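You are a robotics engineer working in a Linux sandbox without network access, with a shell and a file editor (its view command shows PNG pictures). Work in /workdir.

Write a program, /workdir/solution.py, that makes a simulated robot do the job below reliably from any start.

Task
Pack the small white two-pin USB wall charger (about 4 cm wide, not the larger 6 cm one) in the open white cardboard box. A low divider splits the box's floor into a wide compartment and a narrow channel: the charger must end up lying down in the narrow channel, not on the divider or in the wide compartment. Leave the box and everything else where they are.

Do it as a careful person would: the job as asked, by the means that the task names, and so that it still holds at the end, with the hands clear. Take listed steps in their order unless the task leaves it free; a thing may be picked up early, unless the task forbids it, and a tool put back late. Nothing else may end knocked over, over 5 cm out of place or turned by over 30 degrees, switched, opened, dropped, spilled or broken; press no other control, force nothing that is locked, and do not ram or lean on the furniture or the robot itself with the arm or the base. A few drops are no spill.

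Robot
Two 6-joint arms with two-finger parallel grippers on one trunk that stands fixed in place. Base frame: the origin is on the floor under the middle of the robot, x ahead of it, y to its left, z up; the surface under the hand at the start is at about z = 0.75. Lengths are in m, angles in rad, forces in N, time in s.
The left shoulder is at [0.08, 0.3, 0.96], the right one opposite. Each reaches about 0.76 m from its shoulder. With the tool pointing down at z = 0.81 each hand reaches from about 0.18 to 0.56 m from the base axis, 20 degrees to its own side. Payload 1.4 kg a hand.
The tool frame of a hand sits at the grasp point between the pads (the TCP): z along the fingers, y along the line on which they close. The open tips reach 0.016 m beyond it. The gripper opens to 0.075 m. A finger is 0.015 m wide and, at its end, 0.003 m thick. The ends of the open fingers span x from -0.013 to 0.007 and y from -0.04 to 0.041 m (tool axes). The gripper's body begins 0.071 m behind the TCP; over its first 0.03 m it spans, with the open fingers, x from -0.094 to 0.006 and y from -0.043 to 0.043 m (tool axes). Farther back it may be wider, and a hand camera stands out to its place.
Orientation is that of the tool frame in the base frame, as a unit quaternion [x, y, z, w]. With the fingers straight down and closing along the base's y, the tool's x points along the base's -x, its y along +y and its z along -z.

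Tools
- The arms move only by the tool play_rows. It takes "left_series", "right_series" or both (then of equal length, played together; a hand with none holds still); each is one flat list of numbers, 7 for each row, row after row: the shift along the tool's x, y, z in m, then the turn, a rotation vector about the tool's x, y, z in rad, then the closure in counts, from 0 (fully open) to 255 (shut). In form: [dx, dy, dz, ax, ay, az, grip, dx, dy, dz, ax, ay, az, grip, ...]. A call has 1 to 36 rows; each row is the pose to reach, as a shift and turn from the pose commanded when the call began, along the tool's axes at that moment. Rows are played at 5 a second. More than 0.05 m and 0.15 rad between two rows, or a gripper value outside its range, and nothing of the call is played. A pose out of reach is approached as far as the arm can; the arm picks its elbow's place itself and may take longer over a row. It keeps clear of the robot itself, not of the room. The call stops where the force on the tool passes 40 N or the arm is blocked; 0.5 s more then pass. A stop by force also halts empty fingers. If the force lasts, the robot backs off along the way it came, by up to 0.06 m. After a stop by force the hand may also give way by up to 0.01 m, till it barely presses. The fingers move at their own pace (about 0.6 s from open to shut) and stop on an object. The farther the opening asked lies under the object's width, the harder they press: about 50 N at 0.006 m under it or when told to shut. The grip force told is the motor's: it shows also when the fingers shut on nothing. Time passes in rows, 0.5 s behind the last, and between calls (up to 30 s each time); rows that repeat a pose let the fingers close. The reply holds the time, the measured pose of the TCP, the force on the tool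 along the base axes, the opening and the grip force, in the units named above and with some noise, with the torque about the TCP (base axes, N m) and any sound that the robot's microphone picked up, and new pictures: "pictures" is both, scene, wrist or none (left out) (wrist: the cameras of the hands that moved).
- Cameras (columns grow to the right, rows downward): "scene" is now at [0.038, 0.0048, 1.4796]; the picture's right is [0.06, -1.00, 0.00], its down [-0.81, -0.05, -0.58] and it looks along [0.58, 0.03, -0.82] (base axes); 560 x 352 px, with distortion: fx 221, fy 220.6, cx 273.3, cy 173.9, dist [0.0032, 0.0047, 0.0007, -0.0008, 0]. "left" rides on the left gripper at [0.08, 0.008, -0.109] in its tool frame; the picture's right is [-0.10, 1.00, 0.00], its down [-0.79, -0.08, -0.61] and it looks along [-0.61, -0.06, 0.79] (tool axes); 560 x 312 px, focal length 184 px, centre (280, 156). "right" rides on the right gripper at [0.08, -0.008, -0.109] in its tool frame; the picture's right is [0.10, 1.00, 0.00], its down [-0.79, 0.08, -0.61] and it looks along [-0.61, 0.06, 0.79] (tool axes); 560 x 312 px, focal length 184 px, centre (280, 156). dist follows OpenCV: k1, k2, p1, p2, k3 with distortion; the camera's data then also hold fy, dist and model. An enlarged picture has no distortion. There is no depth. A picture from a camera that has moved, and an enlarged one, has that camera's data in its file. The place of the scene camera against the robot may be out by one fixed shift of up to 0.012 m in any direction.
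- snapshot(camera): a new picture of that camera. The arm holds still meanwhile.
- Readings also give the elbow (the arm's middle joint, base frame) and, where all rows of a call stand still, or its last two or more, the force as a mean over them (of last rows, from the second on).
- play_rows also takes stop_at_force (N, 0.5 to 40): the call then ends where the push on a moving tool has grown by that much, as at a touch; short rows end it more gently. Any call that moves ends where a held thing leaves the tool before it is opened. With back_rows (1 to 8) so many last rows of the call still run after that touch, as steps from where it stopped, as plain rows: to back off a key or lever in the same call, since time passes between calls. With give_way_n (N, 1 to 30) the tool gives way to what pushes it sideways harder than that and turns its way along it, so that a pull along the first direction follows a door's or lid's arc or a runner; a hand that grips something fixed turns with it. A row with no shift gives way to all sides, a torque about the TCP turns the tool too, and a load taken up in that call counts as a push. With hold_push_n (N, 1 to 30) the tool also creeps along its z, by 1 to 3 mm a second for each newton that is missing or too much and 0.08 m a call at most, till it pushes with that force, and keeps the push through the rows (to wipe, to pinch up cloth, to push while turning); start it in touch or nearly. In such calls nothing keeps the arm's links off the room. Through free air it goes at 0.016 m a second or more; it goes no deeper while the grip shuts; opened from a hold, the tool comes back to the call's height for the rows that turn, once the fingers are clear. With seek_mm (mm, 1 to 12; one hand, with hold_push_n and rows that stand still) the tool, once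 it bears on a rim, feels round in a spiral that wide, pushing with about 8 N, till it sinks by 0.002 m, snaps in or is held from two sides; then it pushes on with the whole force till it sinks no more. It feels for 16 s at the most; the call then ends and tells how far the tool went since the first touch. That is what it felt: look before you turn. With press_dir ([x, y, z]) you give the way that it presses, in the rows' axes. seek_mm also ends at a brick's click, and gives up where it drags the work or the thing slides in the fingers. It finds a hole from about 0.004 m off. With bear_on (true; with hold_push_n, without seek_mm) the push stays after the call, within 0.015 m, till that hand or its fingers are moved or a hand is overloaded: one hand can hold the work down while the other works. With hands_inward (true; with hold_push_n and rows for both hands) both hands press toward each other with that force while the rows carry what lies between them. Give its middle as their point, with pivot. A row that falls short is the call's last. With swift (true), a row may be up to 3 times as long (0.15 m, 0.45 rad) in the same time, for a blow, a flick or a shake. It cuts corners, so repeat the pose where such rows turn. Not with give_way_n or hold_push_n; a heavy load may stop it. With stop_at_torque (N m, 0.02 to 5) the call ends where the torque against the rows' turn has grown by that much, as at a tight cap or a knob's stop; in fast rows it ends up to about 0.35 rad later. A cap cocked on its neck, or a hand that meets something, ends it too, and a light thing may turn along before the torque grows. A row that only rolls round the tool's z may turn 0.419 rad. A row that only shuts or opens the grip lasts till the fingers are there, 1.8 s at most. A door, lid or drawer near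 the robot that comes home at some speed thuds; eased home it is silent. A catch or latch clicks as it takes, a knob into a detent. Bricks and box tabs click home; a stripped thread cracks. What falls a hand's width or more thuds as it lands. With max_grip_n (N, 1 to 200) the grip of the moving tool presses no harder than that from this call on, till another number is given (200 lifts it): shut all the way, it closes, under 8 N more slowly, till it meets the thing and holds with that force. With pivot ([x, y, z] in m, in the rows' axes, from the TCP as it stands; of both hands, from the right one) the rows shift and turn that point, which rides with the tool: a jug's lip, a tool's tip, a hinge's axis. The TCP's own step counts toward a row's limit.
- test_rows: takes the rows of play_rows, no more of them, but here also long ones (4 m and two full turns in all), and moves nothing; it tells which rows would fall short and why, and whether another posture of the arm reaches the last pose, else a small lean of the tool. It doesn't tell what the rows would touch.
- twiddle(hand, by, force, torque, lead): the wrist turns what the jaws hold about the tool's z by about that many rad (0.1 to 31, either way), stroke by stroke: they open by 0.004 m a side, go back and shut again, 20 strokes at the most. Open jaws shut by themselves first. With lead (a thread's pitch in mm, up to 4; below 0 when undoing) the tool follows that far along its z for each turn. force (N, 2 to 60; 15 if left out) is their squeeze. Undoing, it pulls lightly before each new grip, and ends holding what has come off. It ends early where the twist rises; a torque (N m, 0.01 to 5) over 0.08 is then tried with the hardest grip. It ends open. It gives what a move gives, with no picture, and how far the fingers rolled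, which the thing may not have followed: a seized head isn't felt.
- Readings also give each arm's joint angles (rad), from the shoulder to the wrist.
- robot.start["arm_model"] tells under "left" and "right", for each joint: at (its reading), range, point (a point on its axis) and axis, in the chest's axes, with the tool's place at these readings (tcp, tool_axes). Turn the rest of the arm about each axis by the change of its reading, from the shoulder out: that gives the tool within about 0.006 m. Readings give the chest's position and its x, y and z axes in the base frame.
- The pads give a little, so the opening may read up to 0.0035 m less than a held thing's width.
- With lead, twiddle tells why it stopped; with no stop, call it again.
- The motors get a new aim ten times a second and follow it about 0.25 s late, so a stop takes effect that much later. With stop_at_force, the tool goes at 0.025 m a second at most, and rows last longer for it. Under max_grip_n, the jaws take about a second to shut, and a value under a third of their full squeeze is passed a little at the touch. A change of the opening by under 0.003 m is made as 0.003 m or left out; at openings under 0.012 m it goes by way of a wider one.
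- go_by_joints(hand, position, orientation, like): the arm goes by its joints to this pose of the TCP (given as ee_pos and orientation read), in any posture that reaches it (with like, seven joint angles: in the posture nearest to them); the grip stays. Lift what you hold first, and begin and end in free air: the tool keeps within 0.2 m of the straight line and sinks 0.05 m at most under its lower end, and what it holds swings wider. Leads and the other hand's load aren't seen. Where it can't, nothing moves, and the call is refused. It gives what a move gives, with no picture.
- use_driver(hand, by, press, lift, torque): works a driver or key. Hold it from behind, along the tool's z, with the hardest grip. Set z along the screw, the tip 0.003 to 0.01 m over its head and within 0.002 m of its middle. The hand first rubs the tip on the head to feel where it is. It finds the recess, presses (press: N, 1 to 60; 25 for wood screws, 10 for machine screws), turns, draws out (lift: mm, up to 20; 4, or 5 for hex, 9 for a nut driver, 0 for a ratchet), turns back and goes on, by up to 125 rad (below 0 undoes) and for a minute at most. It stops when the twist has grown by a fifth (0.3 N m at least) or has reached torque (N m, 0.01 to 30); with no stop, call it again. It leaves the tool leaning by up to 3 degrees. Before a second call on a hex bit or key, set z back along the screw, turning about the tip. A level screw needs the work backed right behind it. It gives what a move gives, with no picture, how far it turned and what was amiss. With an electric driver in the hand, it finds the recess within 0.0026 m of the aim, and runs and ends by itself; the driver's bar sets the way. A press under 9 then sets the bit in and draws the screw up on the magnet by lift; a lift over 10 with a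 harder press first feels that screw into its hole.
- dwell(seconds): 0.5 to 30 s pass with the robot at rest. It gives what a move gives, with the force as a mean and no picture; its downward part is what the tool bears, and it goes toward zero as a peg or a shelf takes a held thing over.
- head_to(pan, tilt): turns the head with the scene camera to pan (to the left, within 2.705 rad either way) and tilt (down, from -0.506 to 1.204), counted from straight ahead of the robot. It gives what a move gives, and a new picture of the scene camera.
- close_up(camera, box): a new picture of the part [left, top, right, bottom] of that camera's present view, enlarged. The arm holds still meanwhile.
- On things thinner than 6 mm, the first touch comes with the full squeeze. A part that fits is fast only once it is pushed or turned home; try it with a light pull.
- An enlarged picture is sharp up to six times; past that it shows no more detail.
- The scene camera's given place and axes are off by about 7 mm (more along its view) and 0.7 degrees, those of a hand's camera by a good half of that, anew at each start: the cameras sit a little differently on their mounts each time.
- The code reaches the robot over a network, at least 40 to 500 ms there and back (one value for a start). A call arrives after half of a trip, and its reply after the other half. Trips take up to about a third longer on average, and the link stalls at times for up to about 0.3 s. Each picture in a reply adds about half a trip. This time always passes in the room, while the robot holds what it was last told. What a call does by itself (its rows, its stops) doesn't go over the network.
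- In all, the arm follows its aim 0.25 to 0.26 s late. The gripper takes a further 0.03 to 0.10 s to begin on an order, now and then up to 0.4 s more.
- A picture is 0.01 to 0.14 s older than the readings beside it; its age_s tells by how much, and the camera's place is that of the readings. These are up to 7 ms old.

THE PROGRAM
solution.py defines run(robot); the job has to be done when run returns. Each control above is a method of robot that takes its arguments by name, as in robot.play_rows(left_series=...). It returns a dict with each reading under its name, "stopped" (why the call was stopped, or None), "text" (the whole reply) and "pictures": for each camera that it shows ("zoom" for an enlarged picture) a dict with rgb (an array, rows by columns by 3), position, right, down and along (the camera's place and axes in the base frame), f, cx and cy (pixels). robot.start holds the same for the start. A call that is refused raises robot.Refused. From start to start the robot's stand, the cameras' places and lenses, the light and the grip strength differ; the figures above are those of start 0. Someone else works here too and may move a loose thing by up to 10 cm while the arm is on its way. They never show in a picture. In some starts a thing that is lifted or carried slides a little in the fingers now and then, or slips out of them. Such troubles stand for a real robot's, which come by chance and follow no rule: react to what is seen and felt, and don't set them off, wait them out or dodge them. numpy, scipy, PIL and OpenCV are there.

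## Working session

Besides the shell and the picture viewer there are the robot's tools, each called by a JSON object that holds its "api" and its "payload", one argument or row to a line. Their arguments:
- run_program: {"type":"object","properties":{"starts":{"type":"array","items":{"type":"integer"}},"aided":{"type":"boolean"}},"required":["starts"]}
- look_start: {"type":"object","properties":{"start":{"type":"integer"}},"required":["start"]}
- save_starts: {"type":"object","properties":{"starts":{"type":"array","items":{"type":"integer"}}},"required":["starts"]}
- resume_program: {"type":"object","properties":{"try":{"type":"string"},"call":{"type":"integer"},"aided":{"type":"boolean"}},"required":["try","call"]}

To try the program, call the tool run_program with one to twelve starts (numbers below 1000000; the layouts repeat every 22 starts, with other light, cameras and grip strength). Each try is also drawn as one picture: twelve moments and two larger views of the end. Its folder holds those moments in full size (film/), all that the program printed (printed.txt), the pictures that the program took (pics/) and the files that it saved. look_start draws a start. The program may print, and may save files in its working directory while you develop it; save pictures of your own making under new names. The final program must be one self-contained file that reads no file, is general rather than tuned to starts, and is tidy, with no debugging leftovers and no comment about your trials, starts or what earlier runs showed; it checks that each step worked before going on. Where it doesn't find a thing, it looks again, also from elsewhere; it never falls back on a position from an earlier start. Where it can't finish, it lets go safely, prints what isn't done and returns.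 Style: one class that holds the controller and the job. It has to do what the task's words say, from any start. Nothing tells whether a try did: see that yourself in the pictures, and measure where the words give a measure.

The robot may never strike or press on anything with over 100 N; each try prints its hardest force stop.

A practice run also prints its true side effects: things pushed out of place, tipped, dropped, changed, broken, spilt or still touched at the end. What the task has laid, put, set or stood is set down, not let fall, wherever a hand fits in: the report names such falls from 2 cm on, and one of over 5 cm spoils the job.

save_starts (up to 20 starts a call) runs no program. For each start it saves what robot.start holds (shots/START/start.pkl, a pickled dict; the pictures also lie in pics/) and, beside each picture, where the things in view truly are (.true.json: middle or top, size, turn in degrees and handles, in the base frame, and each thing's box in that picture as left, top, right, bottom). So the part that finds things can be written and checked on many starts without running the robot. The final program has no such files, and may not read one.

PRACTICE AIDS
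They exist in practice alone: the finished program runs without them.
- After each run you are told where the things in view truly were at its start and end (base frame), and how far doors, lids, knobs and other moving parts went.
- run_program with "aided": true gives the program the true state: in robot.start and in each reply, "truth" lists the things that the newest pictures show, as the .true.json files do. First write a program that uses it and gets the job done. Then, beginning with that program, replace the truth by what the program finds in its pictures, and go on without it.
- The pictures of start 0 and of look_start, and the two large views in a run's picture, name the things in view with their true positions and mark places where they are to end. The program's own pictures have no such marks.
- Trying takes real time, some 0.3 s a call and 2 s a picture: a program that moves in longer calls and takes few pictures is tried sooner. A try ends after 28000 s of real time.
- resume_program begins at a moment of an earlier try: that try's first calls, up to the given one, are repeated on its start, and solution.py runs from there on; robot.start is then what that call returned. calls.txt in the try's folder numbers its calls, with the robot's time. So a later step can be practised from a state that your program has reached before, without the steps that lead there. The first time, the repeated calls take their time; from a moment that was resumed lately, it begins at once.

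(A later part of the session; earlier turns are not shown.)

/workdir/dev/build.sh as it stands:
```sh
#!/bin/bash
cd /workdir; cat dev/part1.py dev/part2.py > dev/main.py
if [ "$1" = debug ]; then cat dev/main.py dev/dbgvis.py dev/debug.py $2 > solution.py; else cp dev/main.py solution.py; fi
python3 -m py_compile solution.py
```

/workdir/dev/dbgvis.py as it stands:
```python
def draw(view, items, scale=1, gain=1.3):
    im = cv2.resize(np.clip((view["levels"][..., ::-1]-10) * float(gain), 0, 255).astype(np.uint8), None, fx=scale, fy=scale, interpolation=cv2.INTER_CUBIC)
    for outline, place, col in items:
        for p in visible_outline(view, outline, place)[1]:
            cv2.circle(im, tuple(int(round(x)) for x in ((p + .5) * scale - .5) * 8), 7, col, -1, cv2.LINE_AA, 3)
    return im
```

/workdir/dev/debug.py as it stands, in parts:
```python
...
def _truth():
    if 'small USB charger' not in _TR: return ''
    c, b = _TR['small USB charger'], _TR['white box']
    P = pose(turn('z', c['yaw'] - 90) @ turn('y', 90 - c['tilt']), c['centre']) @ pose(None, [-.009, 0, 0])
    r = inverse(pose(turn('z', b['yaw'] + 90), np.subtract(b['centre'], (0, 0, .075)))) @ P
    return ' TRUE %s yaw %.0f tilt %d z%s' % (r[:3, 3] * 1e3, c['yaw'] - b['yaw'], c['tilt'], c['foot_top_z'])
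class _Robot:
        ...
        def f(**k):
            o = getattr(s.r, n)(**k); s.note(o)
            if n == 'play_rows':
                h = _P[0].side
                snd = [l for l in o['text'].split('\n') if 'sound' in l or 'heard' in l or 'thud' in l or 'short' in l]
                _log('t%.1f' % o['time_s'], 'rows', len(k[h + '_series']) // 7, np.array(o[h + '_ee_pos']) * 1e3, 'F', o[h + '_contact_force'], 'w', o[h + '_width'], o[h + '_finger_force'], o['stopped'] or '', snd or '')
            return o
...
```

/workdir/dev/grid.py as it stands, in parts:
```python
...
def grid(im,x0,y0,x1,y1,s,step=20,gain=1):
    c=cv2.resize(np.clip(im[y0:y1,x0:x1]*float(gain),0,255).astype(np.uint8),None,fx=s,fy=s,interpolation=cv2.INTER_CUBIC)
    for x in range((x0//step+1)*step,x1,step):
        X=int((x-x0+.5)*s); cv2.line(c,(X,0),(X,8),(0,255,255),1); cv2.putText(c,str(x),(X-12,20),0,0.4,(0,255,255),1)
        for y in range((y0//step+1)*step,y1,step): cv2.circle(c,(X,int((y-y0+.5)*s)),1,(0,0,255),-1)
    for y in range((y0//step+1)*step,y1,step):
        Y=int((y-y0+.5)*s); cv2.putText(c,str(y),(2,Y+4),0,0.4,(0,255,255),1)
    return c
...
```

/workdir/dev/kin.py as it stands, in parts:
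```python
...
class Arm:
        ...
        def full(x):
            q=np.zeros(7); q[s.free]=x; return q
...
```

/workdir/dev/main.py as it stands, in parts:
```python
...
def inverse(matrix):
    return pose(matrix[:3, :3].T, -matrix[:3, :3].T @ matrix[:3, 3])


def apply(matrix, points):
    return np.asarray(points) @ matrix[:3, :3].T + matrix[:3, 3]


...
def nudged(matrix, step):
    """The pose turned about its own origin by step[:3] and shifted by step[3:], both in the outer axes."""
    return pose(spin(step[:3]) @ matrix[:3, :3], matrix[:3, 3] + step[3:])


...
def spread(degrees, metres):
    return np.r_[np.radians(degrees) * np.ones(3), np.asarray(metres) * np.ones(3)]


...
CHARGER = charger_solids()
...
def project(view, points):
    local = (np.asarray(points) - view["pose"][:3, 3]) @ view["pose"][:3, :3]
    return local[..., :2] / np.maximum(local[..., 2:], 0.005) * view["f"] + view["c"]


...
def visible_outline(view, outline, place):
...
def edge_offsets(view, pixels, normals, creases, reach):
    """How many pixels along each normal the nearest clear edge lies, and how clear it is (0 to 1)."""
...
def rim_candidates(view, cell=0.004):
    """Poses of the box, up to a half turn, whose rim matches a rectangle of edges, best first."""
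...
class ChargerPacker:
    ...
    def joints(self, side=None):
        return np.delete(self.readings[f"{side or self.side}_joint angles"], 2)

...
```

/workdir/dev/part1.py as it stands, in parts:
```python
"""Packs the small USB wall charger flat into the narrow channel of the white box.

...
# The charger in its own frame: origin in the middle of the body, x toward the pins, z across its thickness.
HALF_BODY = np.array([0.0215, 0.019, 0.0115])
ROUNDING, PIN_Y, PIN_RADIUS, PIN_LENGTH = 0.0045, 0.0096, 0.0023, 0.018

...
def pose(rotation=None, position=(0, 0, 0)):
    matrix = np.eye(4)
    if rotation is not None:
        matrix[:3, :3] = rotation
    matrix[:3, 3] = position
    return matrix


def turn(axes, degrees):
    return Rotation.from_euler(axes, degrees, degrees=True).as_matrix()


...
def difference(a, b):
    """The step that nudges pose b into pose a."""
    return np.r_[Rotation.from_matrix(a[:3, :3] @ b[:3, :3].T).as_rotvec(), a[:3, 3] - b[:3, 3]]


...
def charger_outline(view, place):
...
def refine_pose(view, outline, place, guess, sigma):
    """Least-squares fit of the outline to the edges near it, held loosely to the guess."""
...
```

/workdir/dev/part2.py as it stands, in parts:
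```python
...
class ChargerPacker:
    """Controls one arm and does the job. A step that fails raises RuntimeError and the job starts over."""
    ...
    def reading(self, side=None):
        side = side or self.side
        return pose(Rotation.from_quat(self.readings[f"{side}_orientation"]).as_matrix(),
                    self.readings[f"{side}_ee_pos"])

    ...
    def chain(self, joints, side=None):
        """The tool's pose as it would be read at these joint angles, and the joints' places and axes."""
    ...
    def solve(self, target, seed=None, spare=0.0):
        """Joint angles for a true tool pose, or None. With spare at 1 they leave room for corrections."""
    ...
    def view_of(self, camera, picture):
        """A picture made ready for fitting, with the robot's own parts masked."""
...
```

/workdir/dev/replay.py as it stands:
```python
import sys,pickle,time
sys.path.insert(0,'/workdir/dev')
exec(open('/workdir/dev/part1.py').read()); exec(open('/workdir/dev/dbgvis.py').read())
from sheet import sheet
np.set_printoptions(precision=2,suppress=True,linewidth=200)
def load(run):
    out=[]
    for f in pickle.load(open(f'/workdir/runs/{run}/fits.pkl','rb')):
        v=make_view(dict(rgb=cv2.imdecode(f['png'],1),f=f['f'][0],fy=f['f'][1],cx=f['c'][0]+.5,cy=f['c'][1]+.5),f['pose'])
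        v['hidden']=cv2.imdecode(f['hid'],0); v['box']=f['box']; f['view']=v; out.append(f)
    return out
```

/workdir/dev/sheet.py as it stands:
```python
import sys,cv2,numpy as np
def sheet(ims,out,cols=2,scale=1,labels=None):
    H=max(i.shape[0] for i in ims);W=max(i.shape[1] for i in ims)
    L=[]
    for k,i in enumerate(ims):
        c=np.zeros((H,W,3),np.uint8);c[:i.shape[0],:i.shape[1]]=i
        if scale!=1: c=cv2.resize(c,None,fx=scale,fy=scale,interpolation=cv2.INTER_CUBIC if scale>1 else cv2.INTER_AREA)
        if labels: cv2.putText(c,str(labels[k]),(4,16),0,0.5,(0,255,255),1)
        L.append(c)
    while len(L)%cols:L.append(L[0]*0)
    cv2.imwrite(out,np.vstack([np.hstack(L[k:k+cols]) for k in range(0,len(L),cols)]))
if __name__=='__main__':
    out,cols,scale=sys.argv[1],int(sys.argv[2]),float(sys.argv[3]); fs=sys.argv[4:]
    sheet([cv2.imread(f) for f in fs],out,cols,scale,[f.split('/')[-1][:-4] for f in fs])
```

```bash
cd /workdir && for s in 0 1 4 13; do echo == $s; grep -v -e '^t' -e miss runs/009_start$s/dbg.txt | cut -c1-170 | head -$([ $s = 0 ] && echo 48 || echo 30); done
```

```text
== 0
> stand_clear
> find_box
  fit 1 box 0.38 [ 1.3  0.8 -1.4][  2.2  -2.  -15.7] 
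  fit 1 box 0.37 [ 1.2  0.3 -1.4][  6.9  -2.1 -20.2] 
  fit 2 box 0.34 [0.9 1.2 1.6][ 7.   1.5 -3.5] 
  fit 2 box 0.39 [1.2 1.4 2. ][ 3.5  1.7 -1.3] 
  fit 3 box 0.27 [-1.3 -1.6 -1.8][2.3 0.1 4.4] 
  fit 3 box 0.28 [ 1.   1.6 -0.9][-17.9   5.8 -19.1] 
  fit 4 box 0.37 [0.8 1.5 1.4][-0.8  0.4  0.8] 
  fit 4 box 0.38 [0.6 1.5 1. ][-1.2 -0.8  1.1] 
  fit 5 box 0.45 [-0.5  0.1  0. ][  4.9  -0.3 -17.5] 
  fit 5 box 0.46 [-0.7 -2.   0.1][ 5.4 -0.2 -3.9] 
  fit 6 box 0.24 [ 1.1  1.1 -1. ][ 4.9 21.3 -9.7] 
  fit 6 box 0.28 [ 0.6  0.9 -0.3][ 9.1 21.  -8.2] 
  fit 7 box 0.41 [0.4 0.1 0.9][  7.3  -2.7 -19.2] 
  fit 7 box 0.39 [ 0.4 -0.2  0.9][ 10.   -2.9 -21.4] 
  fit 8 box 0.35 [-0.8  1.7 -1.2][-9.5 -4.7  7.1] 
  fit 8 box 0.37 [-0.4  1.7 -0.5][-9.2 -2.8  6.9] 
  fit 9 box 0.23 [ 0.5  0.7 -1.6][-1.8 -7.9 -0. ] 
  fit 9 box 0.23 [ 1.   1.3 -4.4][-10.7   1.8  13. ] 
!! find_box RuntimeError('the box was not found')
> stand_clear
> find_box
  fit 10 box 0.37 [1.6 1.  1.2][-14.2   7.   13.8] 
  fit 10 box 0.36 [1.3 0.8 1.6][  3.3   7.7 -14.6] 
  fit 11 box 0.34 [0.8 1.2 1.7][ 6.5  1.4 -3.1] 
  fit 11 box 0.34 [0.8 1.3 1.6][ 2.4  0.4 -0.5] 
  fit 12 box 0.20 [1.2 1.3 1.3][11.6 20.2 -8.6] 
  fit 12 box 0.25 [1.3 0.9 1.4][ 16.5  21.3 -10. ] 
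  fit 13 box 0.38 [0.8 1.5 1.5][-1.3  0.6  1.1] 
  fit 13 box 0.37 [0.8 1.5 1.4][-0.4  0.3  0.5] 
  fit 14 box 0.42 [-0.6  0.1 -0. ][  4.9  -0.4 -17.5] 
  fit 14 box 0.38 [-0.7  0.8  0. ][ -2.1  -0.  -11.2] 
  fit 15 box 0.25 [-0.4 -0.6 -4.5][ 6.4  6.  -1.9] 
  fit 15 box 0.27 [-0.4  0.9 -2. ][18.  37.1 -1.4] 
  fit 16 box 0.41 [0.5 0.1 0.9][  7.4  -2.6 -19.3] 
  fit 16 box 0.39 [ 0.5 -0.2  0.9][  9.3  -2.7 -20.8] 
  fit 17 box 0.34 [-0.8  1.8 -1.2][-10.7  -5.1   7.7] 
  fit 17 box 0.34 [-0.6  1.9 -0.8][-14.4  -5.5  10.1] 
  fit 18 box 0.24 [0.3 0.5 2.4][-20.1 -14.2  18.2] 
  fit 18 box 0.30 [-0.3 -0.5 -2.9][-5.2  3.5  7.6] 
!! find_box RuntimeError('the box was not found')
> stand_clear
> find_box
  fit 19 box 0.37 [1.9 0.7 0.8][-12.3  -4.1  10.5] 
  fit 19 box 0.37 [1.3 0.6 1.5][  7.9  -4.  -21.6] 
  fit 20 box 0.31 [-1.7  1.5 -2.7][ -9.2 -11.5   6.6] 
  fit 20 box 0.33 [-1.2  2.1 -1.9][-22.  -14.3  14.9] 
== 1
> stand_clear
> find_box
  fit 1 box 0.89 [-0.3 -0.7  0.4][ 0.6 -1.   4.3] 
  fit 1 box 0.60 [-0.4 -0.7  0.4][ 0.5 -1.2  4.3] 
  fit 2 la 1.00 [-0.  -0.  -0.1][ 2.   2.2 10.8] 
> find_charger
> choose_grip
> pick
> travel
  fit 4 cha 0.81 [ 3.6 -2.5  0.4][-4.2  8.8  0.8] inbox [-230.7   99.2   12.2] [  -3.5    2.7 -176.9] TRUE [-226.9   88.2   11. ] yaw 3 tilt 90 z[0.75, 0.773]
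  fit 5 cha 0.82 [-1.8  0.6  0.4][2.  2.5 0. ] inbox [-232.    97.1   11.8] [   1.8   -0.6 -176.5] TRUE [-226.9   88.2   11. ] yaw 3 tilt 90 z[0.75, 0.773]
  fit 6 cha 0.79 [-1.2  0.6 -0.4][-0.6  1.   0.7] inbox [-232.7   98.1   12.5] [   1.2   -0.6 -176.8] TRUE [-226.9   88.2   11. ] yaw 3 tilt 90 z[0.75, 0.773]
  fit 7 cha 0.84 [-1.3  1.  -0.5][-1.   2.8 -0.5] inbox [-233.8  100.9   12. ] [   1.3   -1.  -177.4] TRUE [-226.9   88.2   11. ] yaw 3 tilt 90 z[0.75, 0.773]
  fit 8 cha 0.88 [-1.2  1.2 -1.3][-0.3  1.8  0.1] inbox [-234.2  102.7   12.1] [   1.2   -1.2 -178.7] TRUE [-227.    88.8   11. ] yaw 0 tilt 90 z[0.75, 0.773]
  fit 9 cha 0.86 [-0.3 -1.5  0.5][ 0.6 -0.1  0.2] inbox [-235.7  100.5   23.8] [   1.7   -0.1 -178.1] TRUE [-228.9   86.7   23. ] yaw 0 tilt 90 z[0.761, 0.784]
> pack
> travel
  fit 10 box 0.98 [-3.9  0.7  0.8][-5.  -9.1  8. ] 
  fit 11 box 0.91 [-0.4 -0.1  0.5][-2.3  4.6  0.4] 
  fit 12 cha 0.80 [-2.1  0.3 -0.5][-0.  -0.1  0.3] inbox [ 8.7 83.3 96.9] [  0.9   7.5 179.2] TRUE [ 8.7 80.9 98.1] yaw -1 tilt 83 z[0.832, 0.862]
  fit 13 box 0.89 [0.2 0.  0.3][ 1.4 -0.8  1.7] 
  fit 14 cha 0.88 [1.5 0.3 0.4][ 0.1 -1.4  0. ] inbox [  5.2 102.4  44.9] [ -1.3   5.5 179.8] TRUE [  5.7 100.   46.8] yaw 0 tilt 85 z[0.782, 0.81]
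  fit 15 box 1.00 [ 0.  -0.1 -0.4][-2.3 -0.4  0.2] 
  fit 16 cha 0.82 [-6.1  0.9 -1.4][0.1 0.7 1.4] inbox [  6.3 103.2  24.3] [  6.6   4.8 179.7] TRUE [  5.7 100.   24.8] yaw 0 tilt 85 z[0.759, 0.789]
  fit 17 box 0.94 [ 0.1  0.  -0.6][ 0.8 -2.3 -1.7] 
  fit 18 cha 0.82 [ 0.2 -0.4  0.1][ 0.2  0.  -0.1] inbox [  4.1 105.4  18.8] [  -1.     5.9 -179.5] TRUE [  1.6 101.9  18.9] yaw 1 tilt 84 z[0.752, 0.785]
  fit 19 box 0.94 [ 0.  -0.1 -0. ][-0.7  0.6 -0.1] 
  fit 20 cha 0.95 [-2.2  0.2 -0.2][ 0.6 -0.8 -5.1] inbox [  9.1 102.6  13.5] [   2.     6.  -179.9] TRUE [  6.7 100.2  18.9] yaw 1 tilt 84 z[0.752, 0.784]
  fit 21 box 0.93 [ 0.1 -0.1 -0. ][0.2 0.1 0.4] 
  fit 22 cha 0.95 [-1.9  5.5 -0.5][-0.4 -0.7 -4.7] inbox [  4.  101.7   9.4] [  2.3   0.2 179.6] TRUE [  2.7 101.   19.9] yaw 1 tilt 84 z[0.752, 0.785]
== 4
> stand_clear
> find_box
  fit 1 box 0.90 [0.  0.3 0.9][-0.8  0.3  2.4] 
  fit 1 box 0.61 [-0.   0.3  0.9][-0.8  0.1  2.4] 
  fit 2 la 1.00 [ 0.1 -0.1  0.1][-9.5 -4.  -1.2] 
> find_charger
> choose_grip
> pick
> travel
  fit 4 cha 0.86 [ 4.   0.6 -0.3][  9.1 -12.4  -1.4] inbox [-216.6   78.5   10. ] [  -3.7   -0.5 -177.2] TRUE [-226.9   88.2   11. ] yaw 3 tilt 90 z[0.75, 0.773]
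  fit 5 cha 0.86 [-1.9  0.7 -0.3][ 2.4  1.7 -1.5] inbox [-213.3   75.5    9.3] [   1.9   -0.7 -177.6] TRUE [-226.9   88.2   11. ] yaw 3 tilt 90 z[0.75, 0.773]
  fit 6 cha 0.87 [-1.9  0.6  0. ][-0.1  0.6  1. ] inbox [-213.5   76.1   10.2] [   1.9   -0.7 -177.6] TRUE [-226.9   88.2   11. ] yaw 3 tilt 90 z[0.75, 0.773]
  fit 7 cha 0.87 [-1.5  1.  -0.3][-0.4  2.6 -0.3] inbox [-214.    78.7    9.9] [   1.5   -1.1 -177.8] TRUE [-226.9   88.2   11. ] yaw 3 tilt 90 z[0.75, 0.773]
  fit 8 cha 0.87 [-1.5  0.9 -0.3][-1.3  0.2 -0.1] inbox [-215.3   78.8    9.8] [   1.5   -0.9 -178.2] TRUE [-226.9   88.2   11. ] yaw 3 tilt 90 z[0.75, 0.773]
  fit 9 cha 0.84 [-1.6  1.  -0.5][-1.8  1.2  0.3] inbox [-217.    79.9   10.1] [   1.7   -1.  -178.7] TRUE [-228.   89.   11.] yaw 2 tilt 90 z[0.75, 0.773]
  fit 10 cha 0.82 [-1.3  1.1 -1.2][0.1 0.7 0.3] inbox [-217.    80.6   10.4] [   1.3   -1.1 -179.9] TRUE [-229.    89.8   11. ] yaw 1 tilt 90 z[0.75, 0.773]
  fit 11 cha 0.83 [-0.5  0.2  0.9][-0.6 -0.6  0.1] inbox [-216.8   79.3   26. ] [   1.8   -1.2 -179. ] TRUE [-229.    88.7   27. ] yaw 0 tilt 90 z[0.765, 0.788]
> pack
> travel
  fit 12 box 0.98 [-3.3  0.6  0.1][ 10.9 -31.2   4.7] 
  fit 13 box 0.94 [-0.2  0.3  0.4][-1.9  5.5  1.3] 
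  fit 14 cha 0.77 [-2.7 -0.9 -0.9][ 0.  -0.1  0.3] inbox [ 7.8 82.3 93.7] [  1.6   8.7 179. ] TRUE [ 7.6 81.9 94.3] yaw -1 tilt 82 z[0.827, 0.859]
  fit 15 box 0.75 [ 0.1 -0.5 -0.4][ 0.9 -3.1  2.7] 
  fit 16 cha 0.86 [2.2 1.1 0.7][ 0.  -0.7 -0.2] inbox [  6.1 105.8  42.6] [  -2.2    4.5 -179. ] TRUE [  5.5 105.1  43.8] yaw 1 tilt 85 z[0.779, 0.808]
  fit 17 box 0.83 [-0.1  0.2  0.4][-0.7  1.4 -0.8] 
  fit 18 cha 0.77 [ 0.8 -1.3  0.6][-0.1  0.3 -0.3] inbox [  7.6 100.7  43. ] [  -0.8    7.5 -180. ] TRUE [ 7.7 99.9 45.1] yaw -1 tilt 83 z[0.779, 0.809]
!! move RuntimeError('a pose is out of reach')
!! pack RuntimeError('a pose is out of reach')
> stand_clear
> travel
== 13
> stand_clear
> find_box
  fit 1 box 0.97 [0.2 0.7 0.3][-11.4   3.7  13.4] 
  fit 1 box 0.70 [0.2 0.7 0.3][-11.3   3.6  13.3] 
  fit 2 la 1.00 [-0.  -0.  -0.2][ 1.8  2.9 -4.5] 
> find_charger
> choose_grip
> pick
> travel
  fit 4 cha 0.81 [ 6.9 -0.6 -0.3][6.3 5.3 9.3] inbox [-220.3   95.8   20.8] [  -6.5    0.8 -178. ] TRUE [-226.9   88.2   11. ] yaw 3 tilt 90 z[0.75, 0.773]
  fit 5 cha 0.86 [-2.4  0.   0.1][0.5 2.3 0.9] inbox [-220.6   90.7   21. ] [   2.4   -0.  -177.9] TRUE [-226.9   88.2   11. ] yaw 3 tilt 90 z[0.75, 0.773]
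  fit 6 cha 0.86 [-1.2  0.9 -0.4][-0.1  2.2 -1. ] inbox [-220.8   92.9   20. ] [   1.2   -0.9 -178.3] TRUE [-226.9   88.2   11. ] yaw 3 tilt 90 z[0.75, 0.773]
  fit 7 cha 0.87 [-1.   1.  -0.8][0.  1.4 0.5] inbox [-220.8   94.3   20.5] [   1.    -1.  -179.1] TRUE [-227.    89.6   11. ] yaw -1 tilt 90 z[0.75, 0.773]
  fit 8 cha 0.87 [-1.3  1.3 -1. ][-1.5  1.5  0.9] inbox [-222.4   95.7   21.4] [  1.3  -1.2 179.9] TRUE [-227.1   90.6   11. ] yaw -1 tilt 90 z[0.75, 0.773]
  fit 9 cha 0.84 [-1.3  1.4 -1. ][-0.6 -0.  -0. ] inbox [-223.    95.7   21.4] [  1.3  -1.4 178.9] TRUE [-228.1   90.4   11. ] yaw -2 tilt 90 z[0.75, 0.773]
  fit 10 cha 0.81 [ 0.4 -1.7 -0.3][-0.   1.1 -0.3] inbox [-224.8   95.1   33.9] [  1.4  -0.2 178.6] TRUE [-230.1   90.3   24. ] yaw -2 tilt 90 z[0.762, 0.786]
> pack
> travel
  fit 11 box 0.97 [-4.2 -0.9 -0.4][ 14.6 -18.1  18.4] 
  fit 12 box 0.93 [-0.5 -0.3  0.1][1.5 5.5 3.2] 
  fit 13 cha 0.83 [-1.2 -0.4  0.3][ 0.  -1.1  0.1] inbox [ 6.4 90.1 94.6] [ -1.1   5.9 180. ] TRUE [ 5.3 88.8 96.8] yaw -1 tilt 85 z[0.831, 0.86]
!! move RuntimeError('a pose is out of reach')
!! pack RuntimeError('a pose is out of reach')
> stand_clear
> travel
> find_box
  fit 14 box 0.95 [-0.  -0.   0.3][ 0.2 -1.   0.1] 
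  fit 14 box 0.68 [-0.  -0.   0.3][ 0.2 -1.   0.1] 
> find_charger
> choose_grip
```

```bash
cd /workdir && cat > dev/t_shape.py <<'EOF'
exec(open('/workdir/dev/replay.py').read())
from scipy.optimize import least_squares
from scipy.sparse import lil_matrix
V=[]
for run in ['008_start2','009_start1','009_start3','009_start4','009_start5','009_start13']:
    F=[f for f in load(run) if f['name']=='cha' and f['share']>.75]
    keep=[f for f in F if not (abs((inverse(f['box'])@f['place'])[0,3])<.1 and (inverse(f['box'])@f['place'])[2,3]<.04)]
    V+=[keep[k] for k in (0,1,2,4,-1)]
print(len(V))
def sol(m):
    h=m[:3]; r=m[3:6]
    octant = np.array([d for d in itertools.product(range(4), repeat=3) if sum(d) == 3], float)
    corner = h - r + r * octant / np.linalg.norm(octant, axis=1, keepdims=True)
    body = np.vstack([corner * signs for signs in itertools.product((-1, 1), repeat=3)])
    pin = np.array([[h[0] + x, k*m[7] * np.cos(a), k*m[8] * np.sin(a)] for x, k in ((0, 1), (m[9] - 0.001, 1), (m[9], 0.5)) for a in np.arange(12) * np.pi / 6])
    return [body, pin + (0, m[6]+m[10], m[11]), pin + (0, -m[6]+m[10], m[11])]
m=np.array([.0215,.019,.0115,.004,.004,.004,.0095,.0022,.002,.018,0,0]); n=len(m)
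x=np.r_[m,np.zeros(6*len(V))]
for it in range(3):
    CHARGER[:]=sol(x[:n]); obs=[]
    for j,e in enumerate(V):
        X,px,nr,K=visible_outline(e['view'],charger_outline,nudged(e['place'],x[n+6*j:][:6]));off,cl=edge_offsets(e['view'],px,nr,K,4);obs.append((px+nr*off[:,None])[cl>.7])
    def res(x):
        r=[];S=sol(x[:n])
        for j,e in enumerate(V):
            d=[];P=nudged(e['place'],x[n+6*j:][:6])
            for s in S:
                p=project(e['view'],apply(P,s));h=p[cv2.convexHull(p.astype(np.float32),returnPoints=False)[:,0]]
                t=np.roll(h,-1,0)-h;nn=np.c_[t[:,1],-t[:,0]]/np.linalg.norm(t,axis=1)[:,None];d.append((obs[j]@nn.T-(h*nn).sum(1)).max(1))
            r.append(np.min(d,0))
        r=np.concatenate(r);return np.r_[r/(1+4*r*r)**.25,(2*x[1]-.038)/1e-5,(x[n:].reshape(-1,6)/spread(2,.004)).ravel()]
    N=sum(map(len,obs));J=lil_matrix((N+1+6*len(V),len(x)));J[:N+1,:n]=1;k=0
    for j,o in enumerate(obs): J[k:k+len(o),n+6*j:n+6*j+6]=1;k+=len(o)
    for j in range(6*len(V)):J[N+1+j,n+j]=1
    from scipy.optimize._numdiff import approx_derivative
    s=least_squares(res,x,jac=lambda x:approx_derivative(res,x,abs_step=1e-6,method='2-point',sparsity=J).toarray(),x_scale=1e-3,max_nfev=15);x=s.x;print(x[:n]*1000,np.sqrt(np.mean(s.fun**2)))
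CHARGER[:]=sol(x[:n])
print((x[n:].reshape(-1,5,6)*[57.3,57.3,57.3,1e3,1e3,1e3]).mean(0))
ims=[]
for j in (0,1,2,4,15,16,17,19):
    e=V[j];P=nudged(e['place'],x[n+6*j:][:6]);c=(project(e['view'],apply(P,(.009,0,0)))*2).astype(int)
    ims.append(draw(e['view'],[(charger_outline,P,(0,0,255))],2)[max(c[1]-200,0):c[1]+200,c[0]-220:c[0]+220])
sheet(ims,'/tmp/s.png',4,1)
EOF
time python3 dev/t_shape.py
```

```text
30
[21.08 19.   11.42  3.95  3.96  4.16  9.56  2.23  1.87 17.99 -0.15 -0.51] 0.3595174154102069
[21.06 19.   11.4   3.98  3.89  4.04  9.57  2.28  1.83 17.95 -0.11 -0.55] 0.3511515489705391
[21.05 19.   11.44  3.9   3.94  4.15  9.59  2.31  1.83 17.95 -0.09 -0.54] 0.35035093215107777
[[-0.11  2.24  0.07 -0.08 -0.01  0.62]
 [-2.62  0.3   0.29  0.03 -1.36  1.2 ]
 [-1.72  0.4   0.38  0.05 -1.69  0.95]
 [-1.63 -0.07 -0.12  0.16 -1.82  0.71]
 [-0.24  0.17  0.37 -0.23 -0.65  0.98]]
real	0m14.133s
user	0m23.566s
sys	0m0.360s
```

View /tmp/s.png

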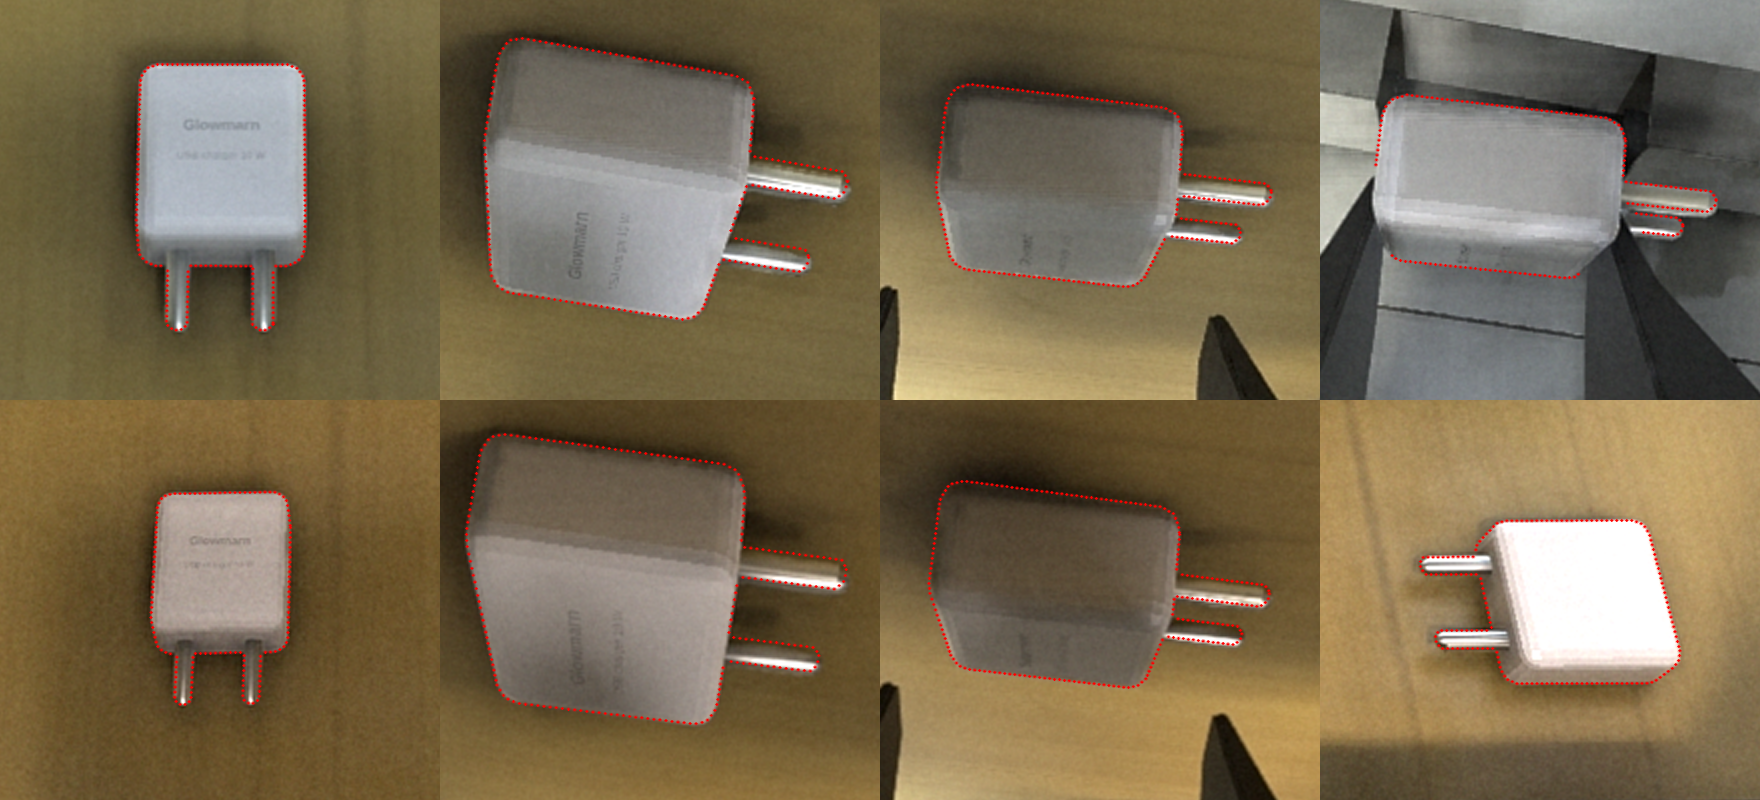

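```bash
cd /workdir && sed -i 's/HALF_BODY = np.array(\[0.0215,/HALF_BODY = np.array([0.021,/; s/0.0045, 0.0096, 0.0023, 0.018/0.004, 0.0095, 0.0021, 0.0185/' dev/part1.py && cat > dev/t_acc.py <<'EOF'
exec(open('/workdir/dev/replay.py').read())
def true_in(tr):
    c, b = tr['small USB charger'], tr['white box']
    P = pose(turn('z', c['yaw'] - 90) @ turn('y', 90 - c['tilt']), c['centre']) @ pose(None, [-.0095, 0, 0])
    return inverse(pose(turn('z', b['yaw'] + 90), np.subtract(b['centre'], (0, 0, .075)))) @ P
def thin(k):
    def o(v,p):
        a,b,c=charger_outline(v,p); m=(a[:,0]<=HALF_BODY[0]+1e-6)|(np.arange(len(a))%k==0); return a[m],b[m],c[m]
    return o
R={run:[f for f in load(run) if f['name']=='cha' and f['sigma'][2]<.2] for run in ['008_start2','009_start0','009_start1','009_start3','009_start4','009_start5','009_start13']}
for k in (1,3,1000):
    print('pins every',k); E=[]
    for run,F in R.items():
        rots=[]
        for j,f in enumerate(F):
            t=true_in(f['truth']); 
            if abs(t[0,3])<.1 and t[2,3]<.04: continue
            p=refine_pose(f['view'],thin(k),f['place'],f['place'],spread(6,.01))
            d=difference(inverse(f['box'])@p,t)
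            if abs(t[0,3])<.1: E.append(d*[57.3,57.3,57.3,1e3,1e3,1e3])
            elif t[2,3]<.0125: rots.append(np.degrees(d[:3]))
        print(run,np.round(np.array(rots)[[0,1,-1]],1).tolist())
    print(np.mean(E,0),np.std(E,0))
EOF
python3 dev/t_acc.py
cat > dev/t_fric.py <<'EOF'
import pickle,glob,numpy as np,sys
import matplotlib; matplotlib.use('Agg'); import matplotlib.pyplot as plt
fig,ax=plt.subplots(2,3,figsize=(16,9))
for fn in sorted(glob.glob(f'runs/{sys.argv[1]}*/joints.pkl')):
    J=[j for j in pickle.load(open(fn,'rb')) if all(x is not None for x in j)]
    j0,aim,got,goal,pos=map(np.array,zip(*J))
    for k,a in enumerate(ax.ravel()):
        x=np.clip((aim-j0)[:,k]*1e3,-60,60); y=(aim-got)[:,k]*1e3; far=pos[:,0]>.45
        l=a.plot(x[far],y[far],'x')[0]; a.plot(x[~far],y[~far],'.',color=l.get_color()); a.grid(True)
plt.tight_layout(); plt.savefig('/tmp/s.png',dpi=90)
EOF
python3 dev/t_fric.py 009
```

```text
pins every 1
008_start2 [[0.2, 1.2, -2.0], [-3.1, 0.8, -2.0], [-3.7, 1.1, -1.6]]
009_start0 [[3.3, -2.4, -2.1], [-2.7, -0.2, -1.6], [-3.0, 0.2, -1.7]]
009_start1 [[1.0, -2.6, 0.7], [-3.5, 0.2, 0.7], [-3.3, 0.3, 1.3]]
009_start3 [[0.7, -4.3, 0.8], [-4.8, -0.4, -0.1], [-4.7, -0.4, 0.1]]
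009_start4 [[1.2, 0.5, 0.3], [-3.8, 0.2, -0.6], [-3.2, 0.2, -1.0]]
009_start5 [[2.7, 0.3, -2.8], [-2.3, -0.2, -2.6], [-2.7, 0.1, -2.5]]
009_start13 [[3.7, -1.4, -0.7], [-3.3, -0.1, -0.7], [-3.1, 0.3, -0.4]]
[-1.03 -0.69 -0.33 -0.33  0.43 -1.46] [1.06 0.45 0.55 0.51 1.26 0.84]
pins every 3
008_start2 [[-0.6, 2.3, -2.1], [-3.1, 0.9, -1.9], [-3.6, 1.2, -1.7]]
009_start0 [[3.1, -1.9, -2.0], [-2.7, -0.0, -1.5], [-2.9, 0.3, -1.8]]
009_start1 [[0.7, -2.2, 0.8], [-3.6, 0.4, 0.7], [-3.3, 0.4, 1.3]]
009_start3 [[0.0, -3.3, 0.7], [-5.1, -0.1, 0.6], [-4.8, -0.3, -0.0]]
009_start4 [[0.3, 1.5, 0.1], [-4.0, 0.3, -0.7], [-3.2, 0.6, -1.1]]
009_start5 [[2.7, 0.8, -2.8], [-2.4, 0.1, -2.4], [-2.8, 0.2, -2.6]]
009_start13 [[3.0, -0.1, -0.7], [-5.0, -0.0, -0.9], [-3.1, 0.4, -0.4]]
[-1.16 -0.36 -0.4  -0.3   0.34 -1.39] [1.08 0.44 0.54 0.52 1.23 0.86]
pins every 1000
008_start2 [[-0.7, 2.4, -2.1], [-3.1, 1.3, -2.0], [-3.7, 1.4, -1.8]]
009_start0 [[2.8, -1.3, -1.9], [-2.8, 0.4, -1.5], [-3.0, 0.5, -1.8]]
009_start1 [[0.8, -1.9, 0.7], [-3.6, 1.0, 0.9], [-3.2, 1.0, 1.2]]
009_start3 [[-0.1, -3.2, 0.6], [-5.1, 0.1, 0.5], [-4.8, -0.1, -0.2]]
009_start4 [[0.2, 1.7, 0.1], [-4.2, 0.7, -0.7], [-3.2, 0.9, -1.2]]
009_start5 [[2.4, 1.2, -2.6], [-2.5, 0.4, -2.4], [-2.9, 0.6, -2.8]]
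009_start13 [[3.0, -0.2, -0.7], [-4.7, 0.3, -1.0], [-3.2, 0.5, -0.6]]
[-1.21 -0.04 -0.11 -0.33  0.24 -1.35] [1.05 0.35 0.74 0.56 1.25 0.87]Traceback (most recent call last):
  File "/workdir/dev/t_fric.py", line 2, in <module>
    import matplotlib; matplotlib.use('Agg'); import matplotlib.pyplot as plt
    ^^^^^^^^^^^^^^^^^
ModuleNotFoundError: No module named 'matplotlib'
```

```bash
cd /workdir && cat > dev/t_fric.py <<'EOF'
import pickle,glob,numpy as np,sys,cv2
sys.path.insert(0,'dev'); from sheet import sheet
ims=[np.full((400,520,3),255,np.uint8) for k in range(6)]
for im in ims:
    for g in range(-60,61,10): cv2.line(im,(260+4*g,0),(260+4*g,400),(220,220,220) if g else (0,0,0)); cv2.line(im,(0,200+8*g),(520,200+8*g),(220,220,220) if g else (0,0,0))
cols=[(255,0,0),(0,160,0),(0,0,255),(200,0,200),(0,160,220),(160,160,0),(0,0,0),(120,120,120)]*3
for c,fn in zip(cols,sorted(glob.glob(f'runs/{sys.argv[1]}*/joints.pkl'))):
    J=[j for j in pickle.load(open(fn,'rb')) if all(x is not None for x in j)]
    j0,aim,got,goal,pos=map(np.array,zip(*J))
    for k,im in enumerate(ims):
        x=np.clip((aim-j0)[:,k]*1e3,-60,60); y=(aim-got)[:,k]*1e3; far=pos[:,0]>.45
        for a,b,f in zip(x,y,far): cv2.circle(im,(int(260+4*a),int(200-8*b)),4,c,1 if f else -1,cv2.LINE_AA)
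sheet(ims,'/tmp/s.png',3,1)
EOF
python3 dev/t_fric.py 009
```

```text
(no output)
```

View /tmp/s.png

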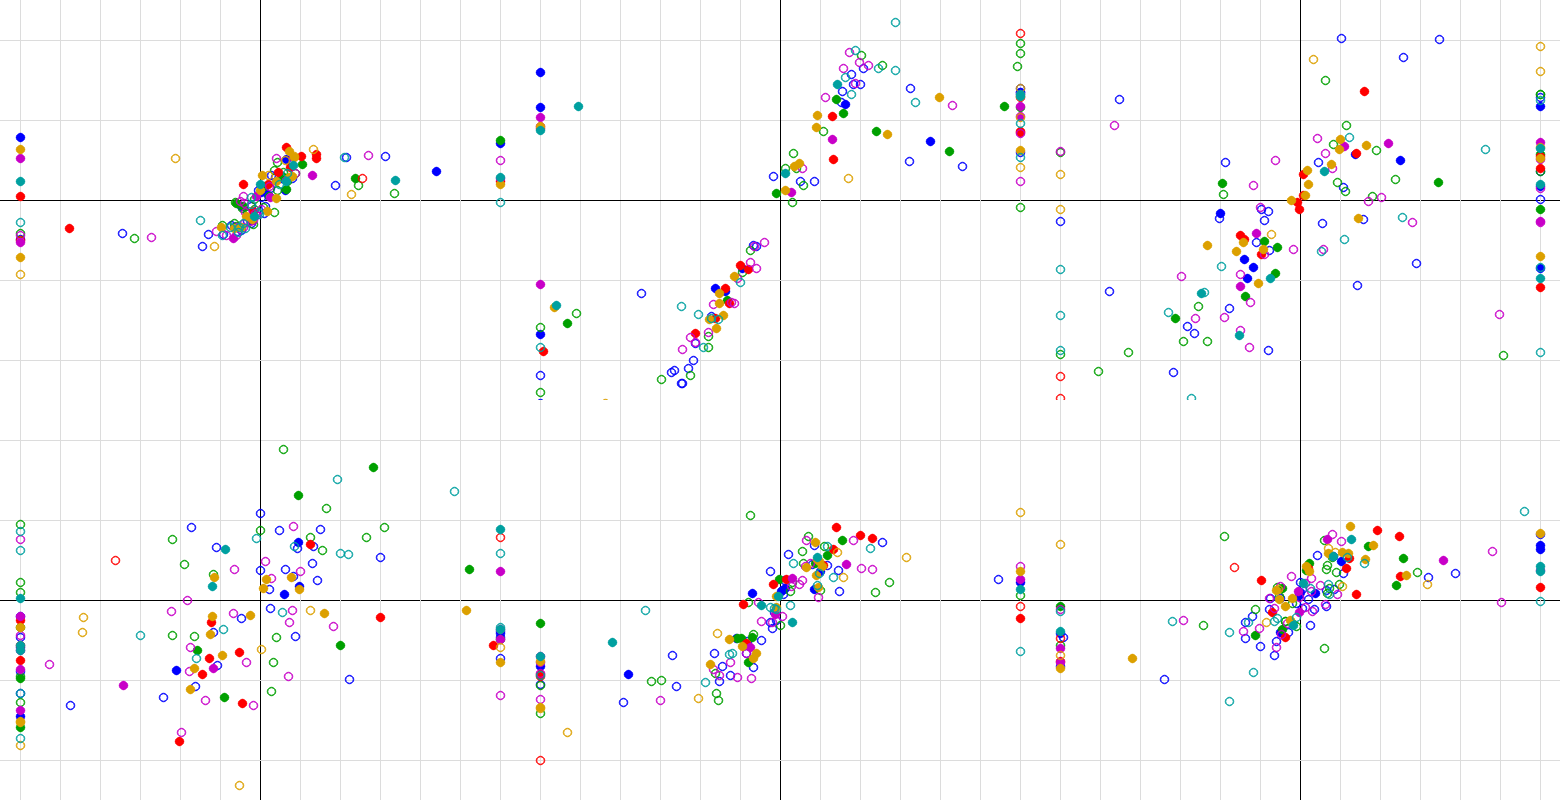

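```bash
cd /workdir; dev/build.sh debug; cat > dev/t_scene2.py <<'EOF'
exec(open('/workdir/dev/replay.py').read()); exec(open('/workdir/dev/part2.py').read())
class R: pass
bad=0
for s in range(40):
    r=R(); r.start=pickle.load(open(f'shots/{s}/start.pkl','rb')); p=ChargerPacker(r)
    v=p.view_of('scene',r.start['pictures']['scene'])
    import json,glob; t=[x for x in json.load(open(glob.glob(f'shots/{s}/pics/*scene.true.json')[0]))['things'] if x['name']=='white box'][0] if 0 else None
    y={0:-.15,3:-.15,6:-.15,9:-.15,12:-.15,1:-.05,4:-.05,7:-.05,10:-.05,13:-.05,15:-.05,17:-.05}.get(s%22,-.1)
    c=rim_candidates(v); d=[int(1e3*np.linalg.norm(k[:2,3]-(.562,y))) for k in c]
    if d[0]>30: print(s,d)
    if s==0:
        im=draw(v,[(box_outline,c[0],(0,0,255))],2); im[cv2.resize(v['hidden'],None,fx=2,fy=2)>0,1]//=2; cv2.imwrite('/tmp/s.png',im)
EOF
python3 dev/t_scene2.py; cat > /tmp/t.py <<'EOF'
exec(open('/workdir/dev/replay.py').read()); exec(open('/workdir/dev/part2.py').read())
class R: pass
r=R(); r.start=pickle.load(open('shots/2/start.pkl','rb')); p=ChargerPacker(r); p.side='right'
print(r.start['arm_model']['right']['range'])
for tag,o in pickle.load(open('runs/005_start2/log.pkl','rb')):
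    if 'right_width' in o:
        p.readings=o; print(tag,difference(p.chain(p.joints())[0],p.reading())*1e3,(p.solve(p.tool,spare=-.5)-p.joints())*1e3)
print(p.chain(p.joints())[1])
EOF
python3 /tmp/t.py
```

```text
0 [350, 42, 316]
6 [346, 48, 370]
8 [40, 23, 380]
12 [356, 51, 126]
14 [36, 28, 397]
22 [65, 306, 331]
28 [52, 353, 376]
31 [68, 6, 357]
34 [60, 314, 271]
[[-2.58309, 3.01942], [-1.53589, 2.05949], [0.0, 0.0], [0.03491, 3.05433], [-1.53589, 1.53589], [0.03491, 3.10669], [-2.05949, 2.05949]]
start [ 0.73 -0.57 -0.05 -0.04  0.11  0.12] [ 0.03  0.82 -0.61  0.36  0.73 -0.02]
head [ 0.73 -0.56  1.95 -0.04  0.41  0.12] [-0.99  0.83 -0.63  0.36  0.73  0.96]
up [ 1.72 -0.83  0.15  0.18  0.35  0.63] [-0.21  0.24  2.21 -1.61  1.64 -0.52]
x+ [ 1.15  0.11 -0.47 -0.12 -0.09  0.18] [-0.11  0.83 -1.18  2.06 -0.51 -1.42]
x+ [-1.28  0.38  1.6  -0.14 -0.04 -0.36] [ 0.4  -0.35  0.33 -2.    1.96  1.22]
y- [-0.63 -0.85  0.26 -0.46  0.12  0.44] [-1.15  1.98  0.77 -3.7  -0.96  1.6 ]
pre0 [ 0.4  -1.98  0.37 -0.11  0.51  0.31] [-1.67  0.81 -0.16  1.49 -1.48 -0.79]
pre1 [-0.35  0.26 -0.5  -0.3  -0.35 -0.03] [ 0.09  1.26 -1.9   0.38 -0.28 -0.37]
pre2 [ 0.88 -0.18  0.53  0.07 -0.16  0.23] [ 0.78  0.86 -0.55 -0.09  1.09  1.03]
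pre3 [-2.3   0.09  0.64 -0.37 -0.32 -0.24] [-0.65  0.16 -0.42 -1.7  -1.53  0.87]
close [-0.12  0.7   1.48 -0.5   0.29  0.03] [-1.16  0.12  0.14 -0.94  0.46  0.13]
lift [ 1.26 -0.1  -1.81  0.41  0.16  0.21] [ 0.56 -0.01  0.38  1.32  0.28 -1.72]
lift2 [-0.36  1.97  0.44 -0.26 -0.58 -0.55] [ 1.22  0.04 -1.89 -0.54  1.53  1.28]
over [ 0.87 -0.78  1.54  0.07  0.44  0.87] [-0.35 -0.84  4.38 -2.79  1.07  0.77]
in1 [-0.27 -0.82 -0.03  0.09 -0.11  0.13] [ 0.09  0.53 -0.61  0.5  -0.47  0.42]
in2 [-0.04  0.76  1.7  -0.15  0.15 -0.06] [-0.11 -1.17  2.32 -2.52  1.02  1.43]
[[ 0.06 -0.3   0.92]
 [ 0.08 -0.29  0.96]
 [ 0.29 -0.19  1.08]
 [ 0.51 -0.08  1.03]
 [ 0.57 -0.05  0.99]
 [ 0.55 -0.04  0.94]]
```

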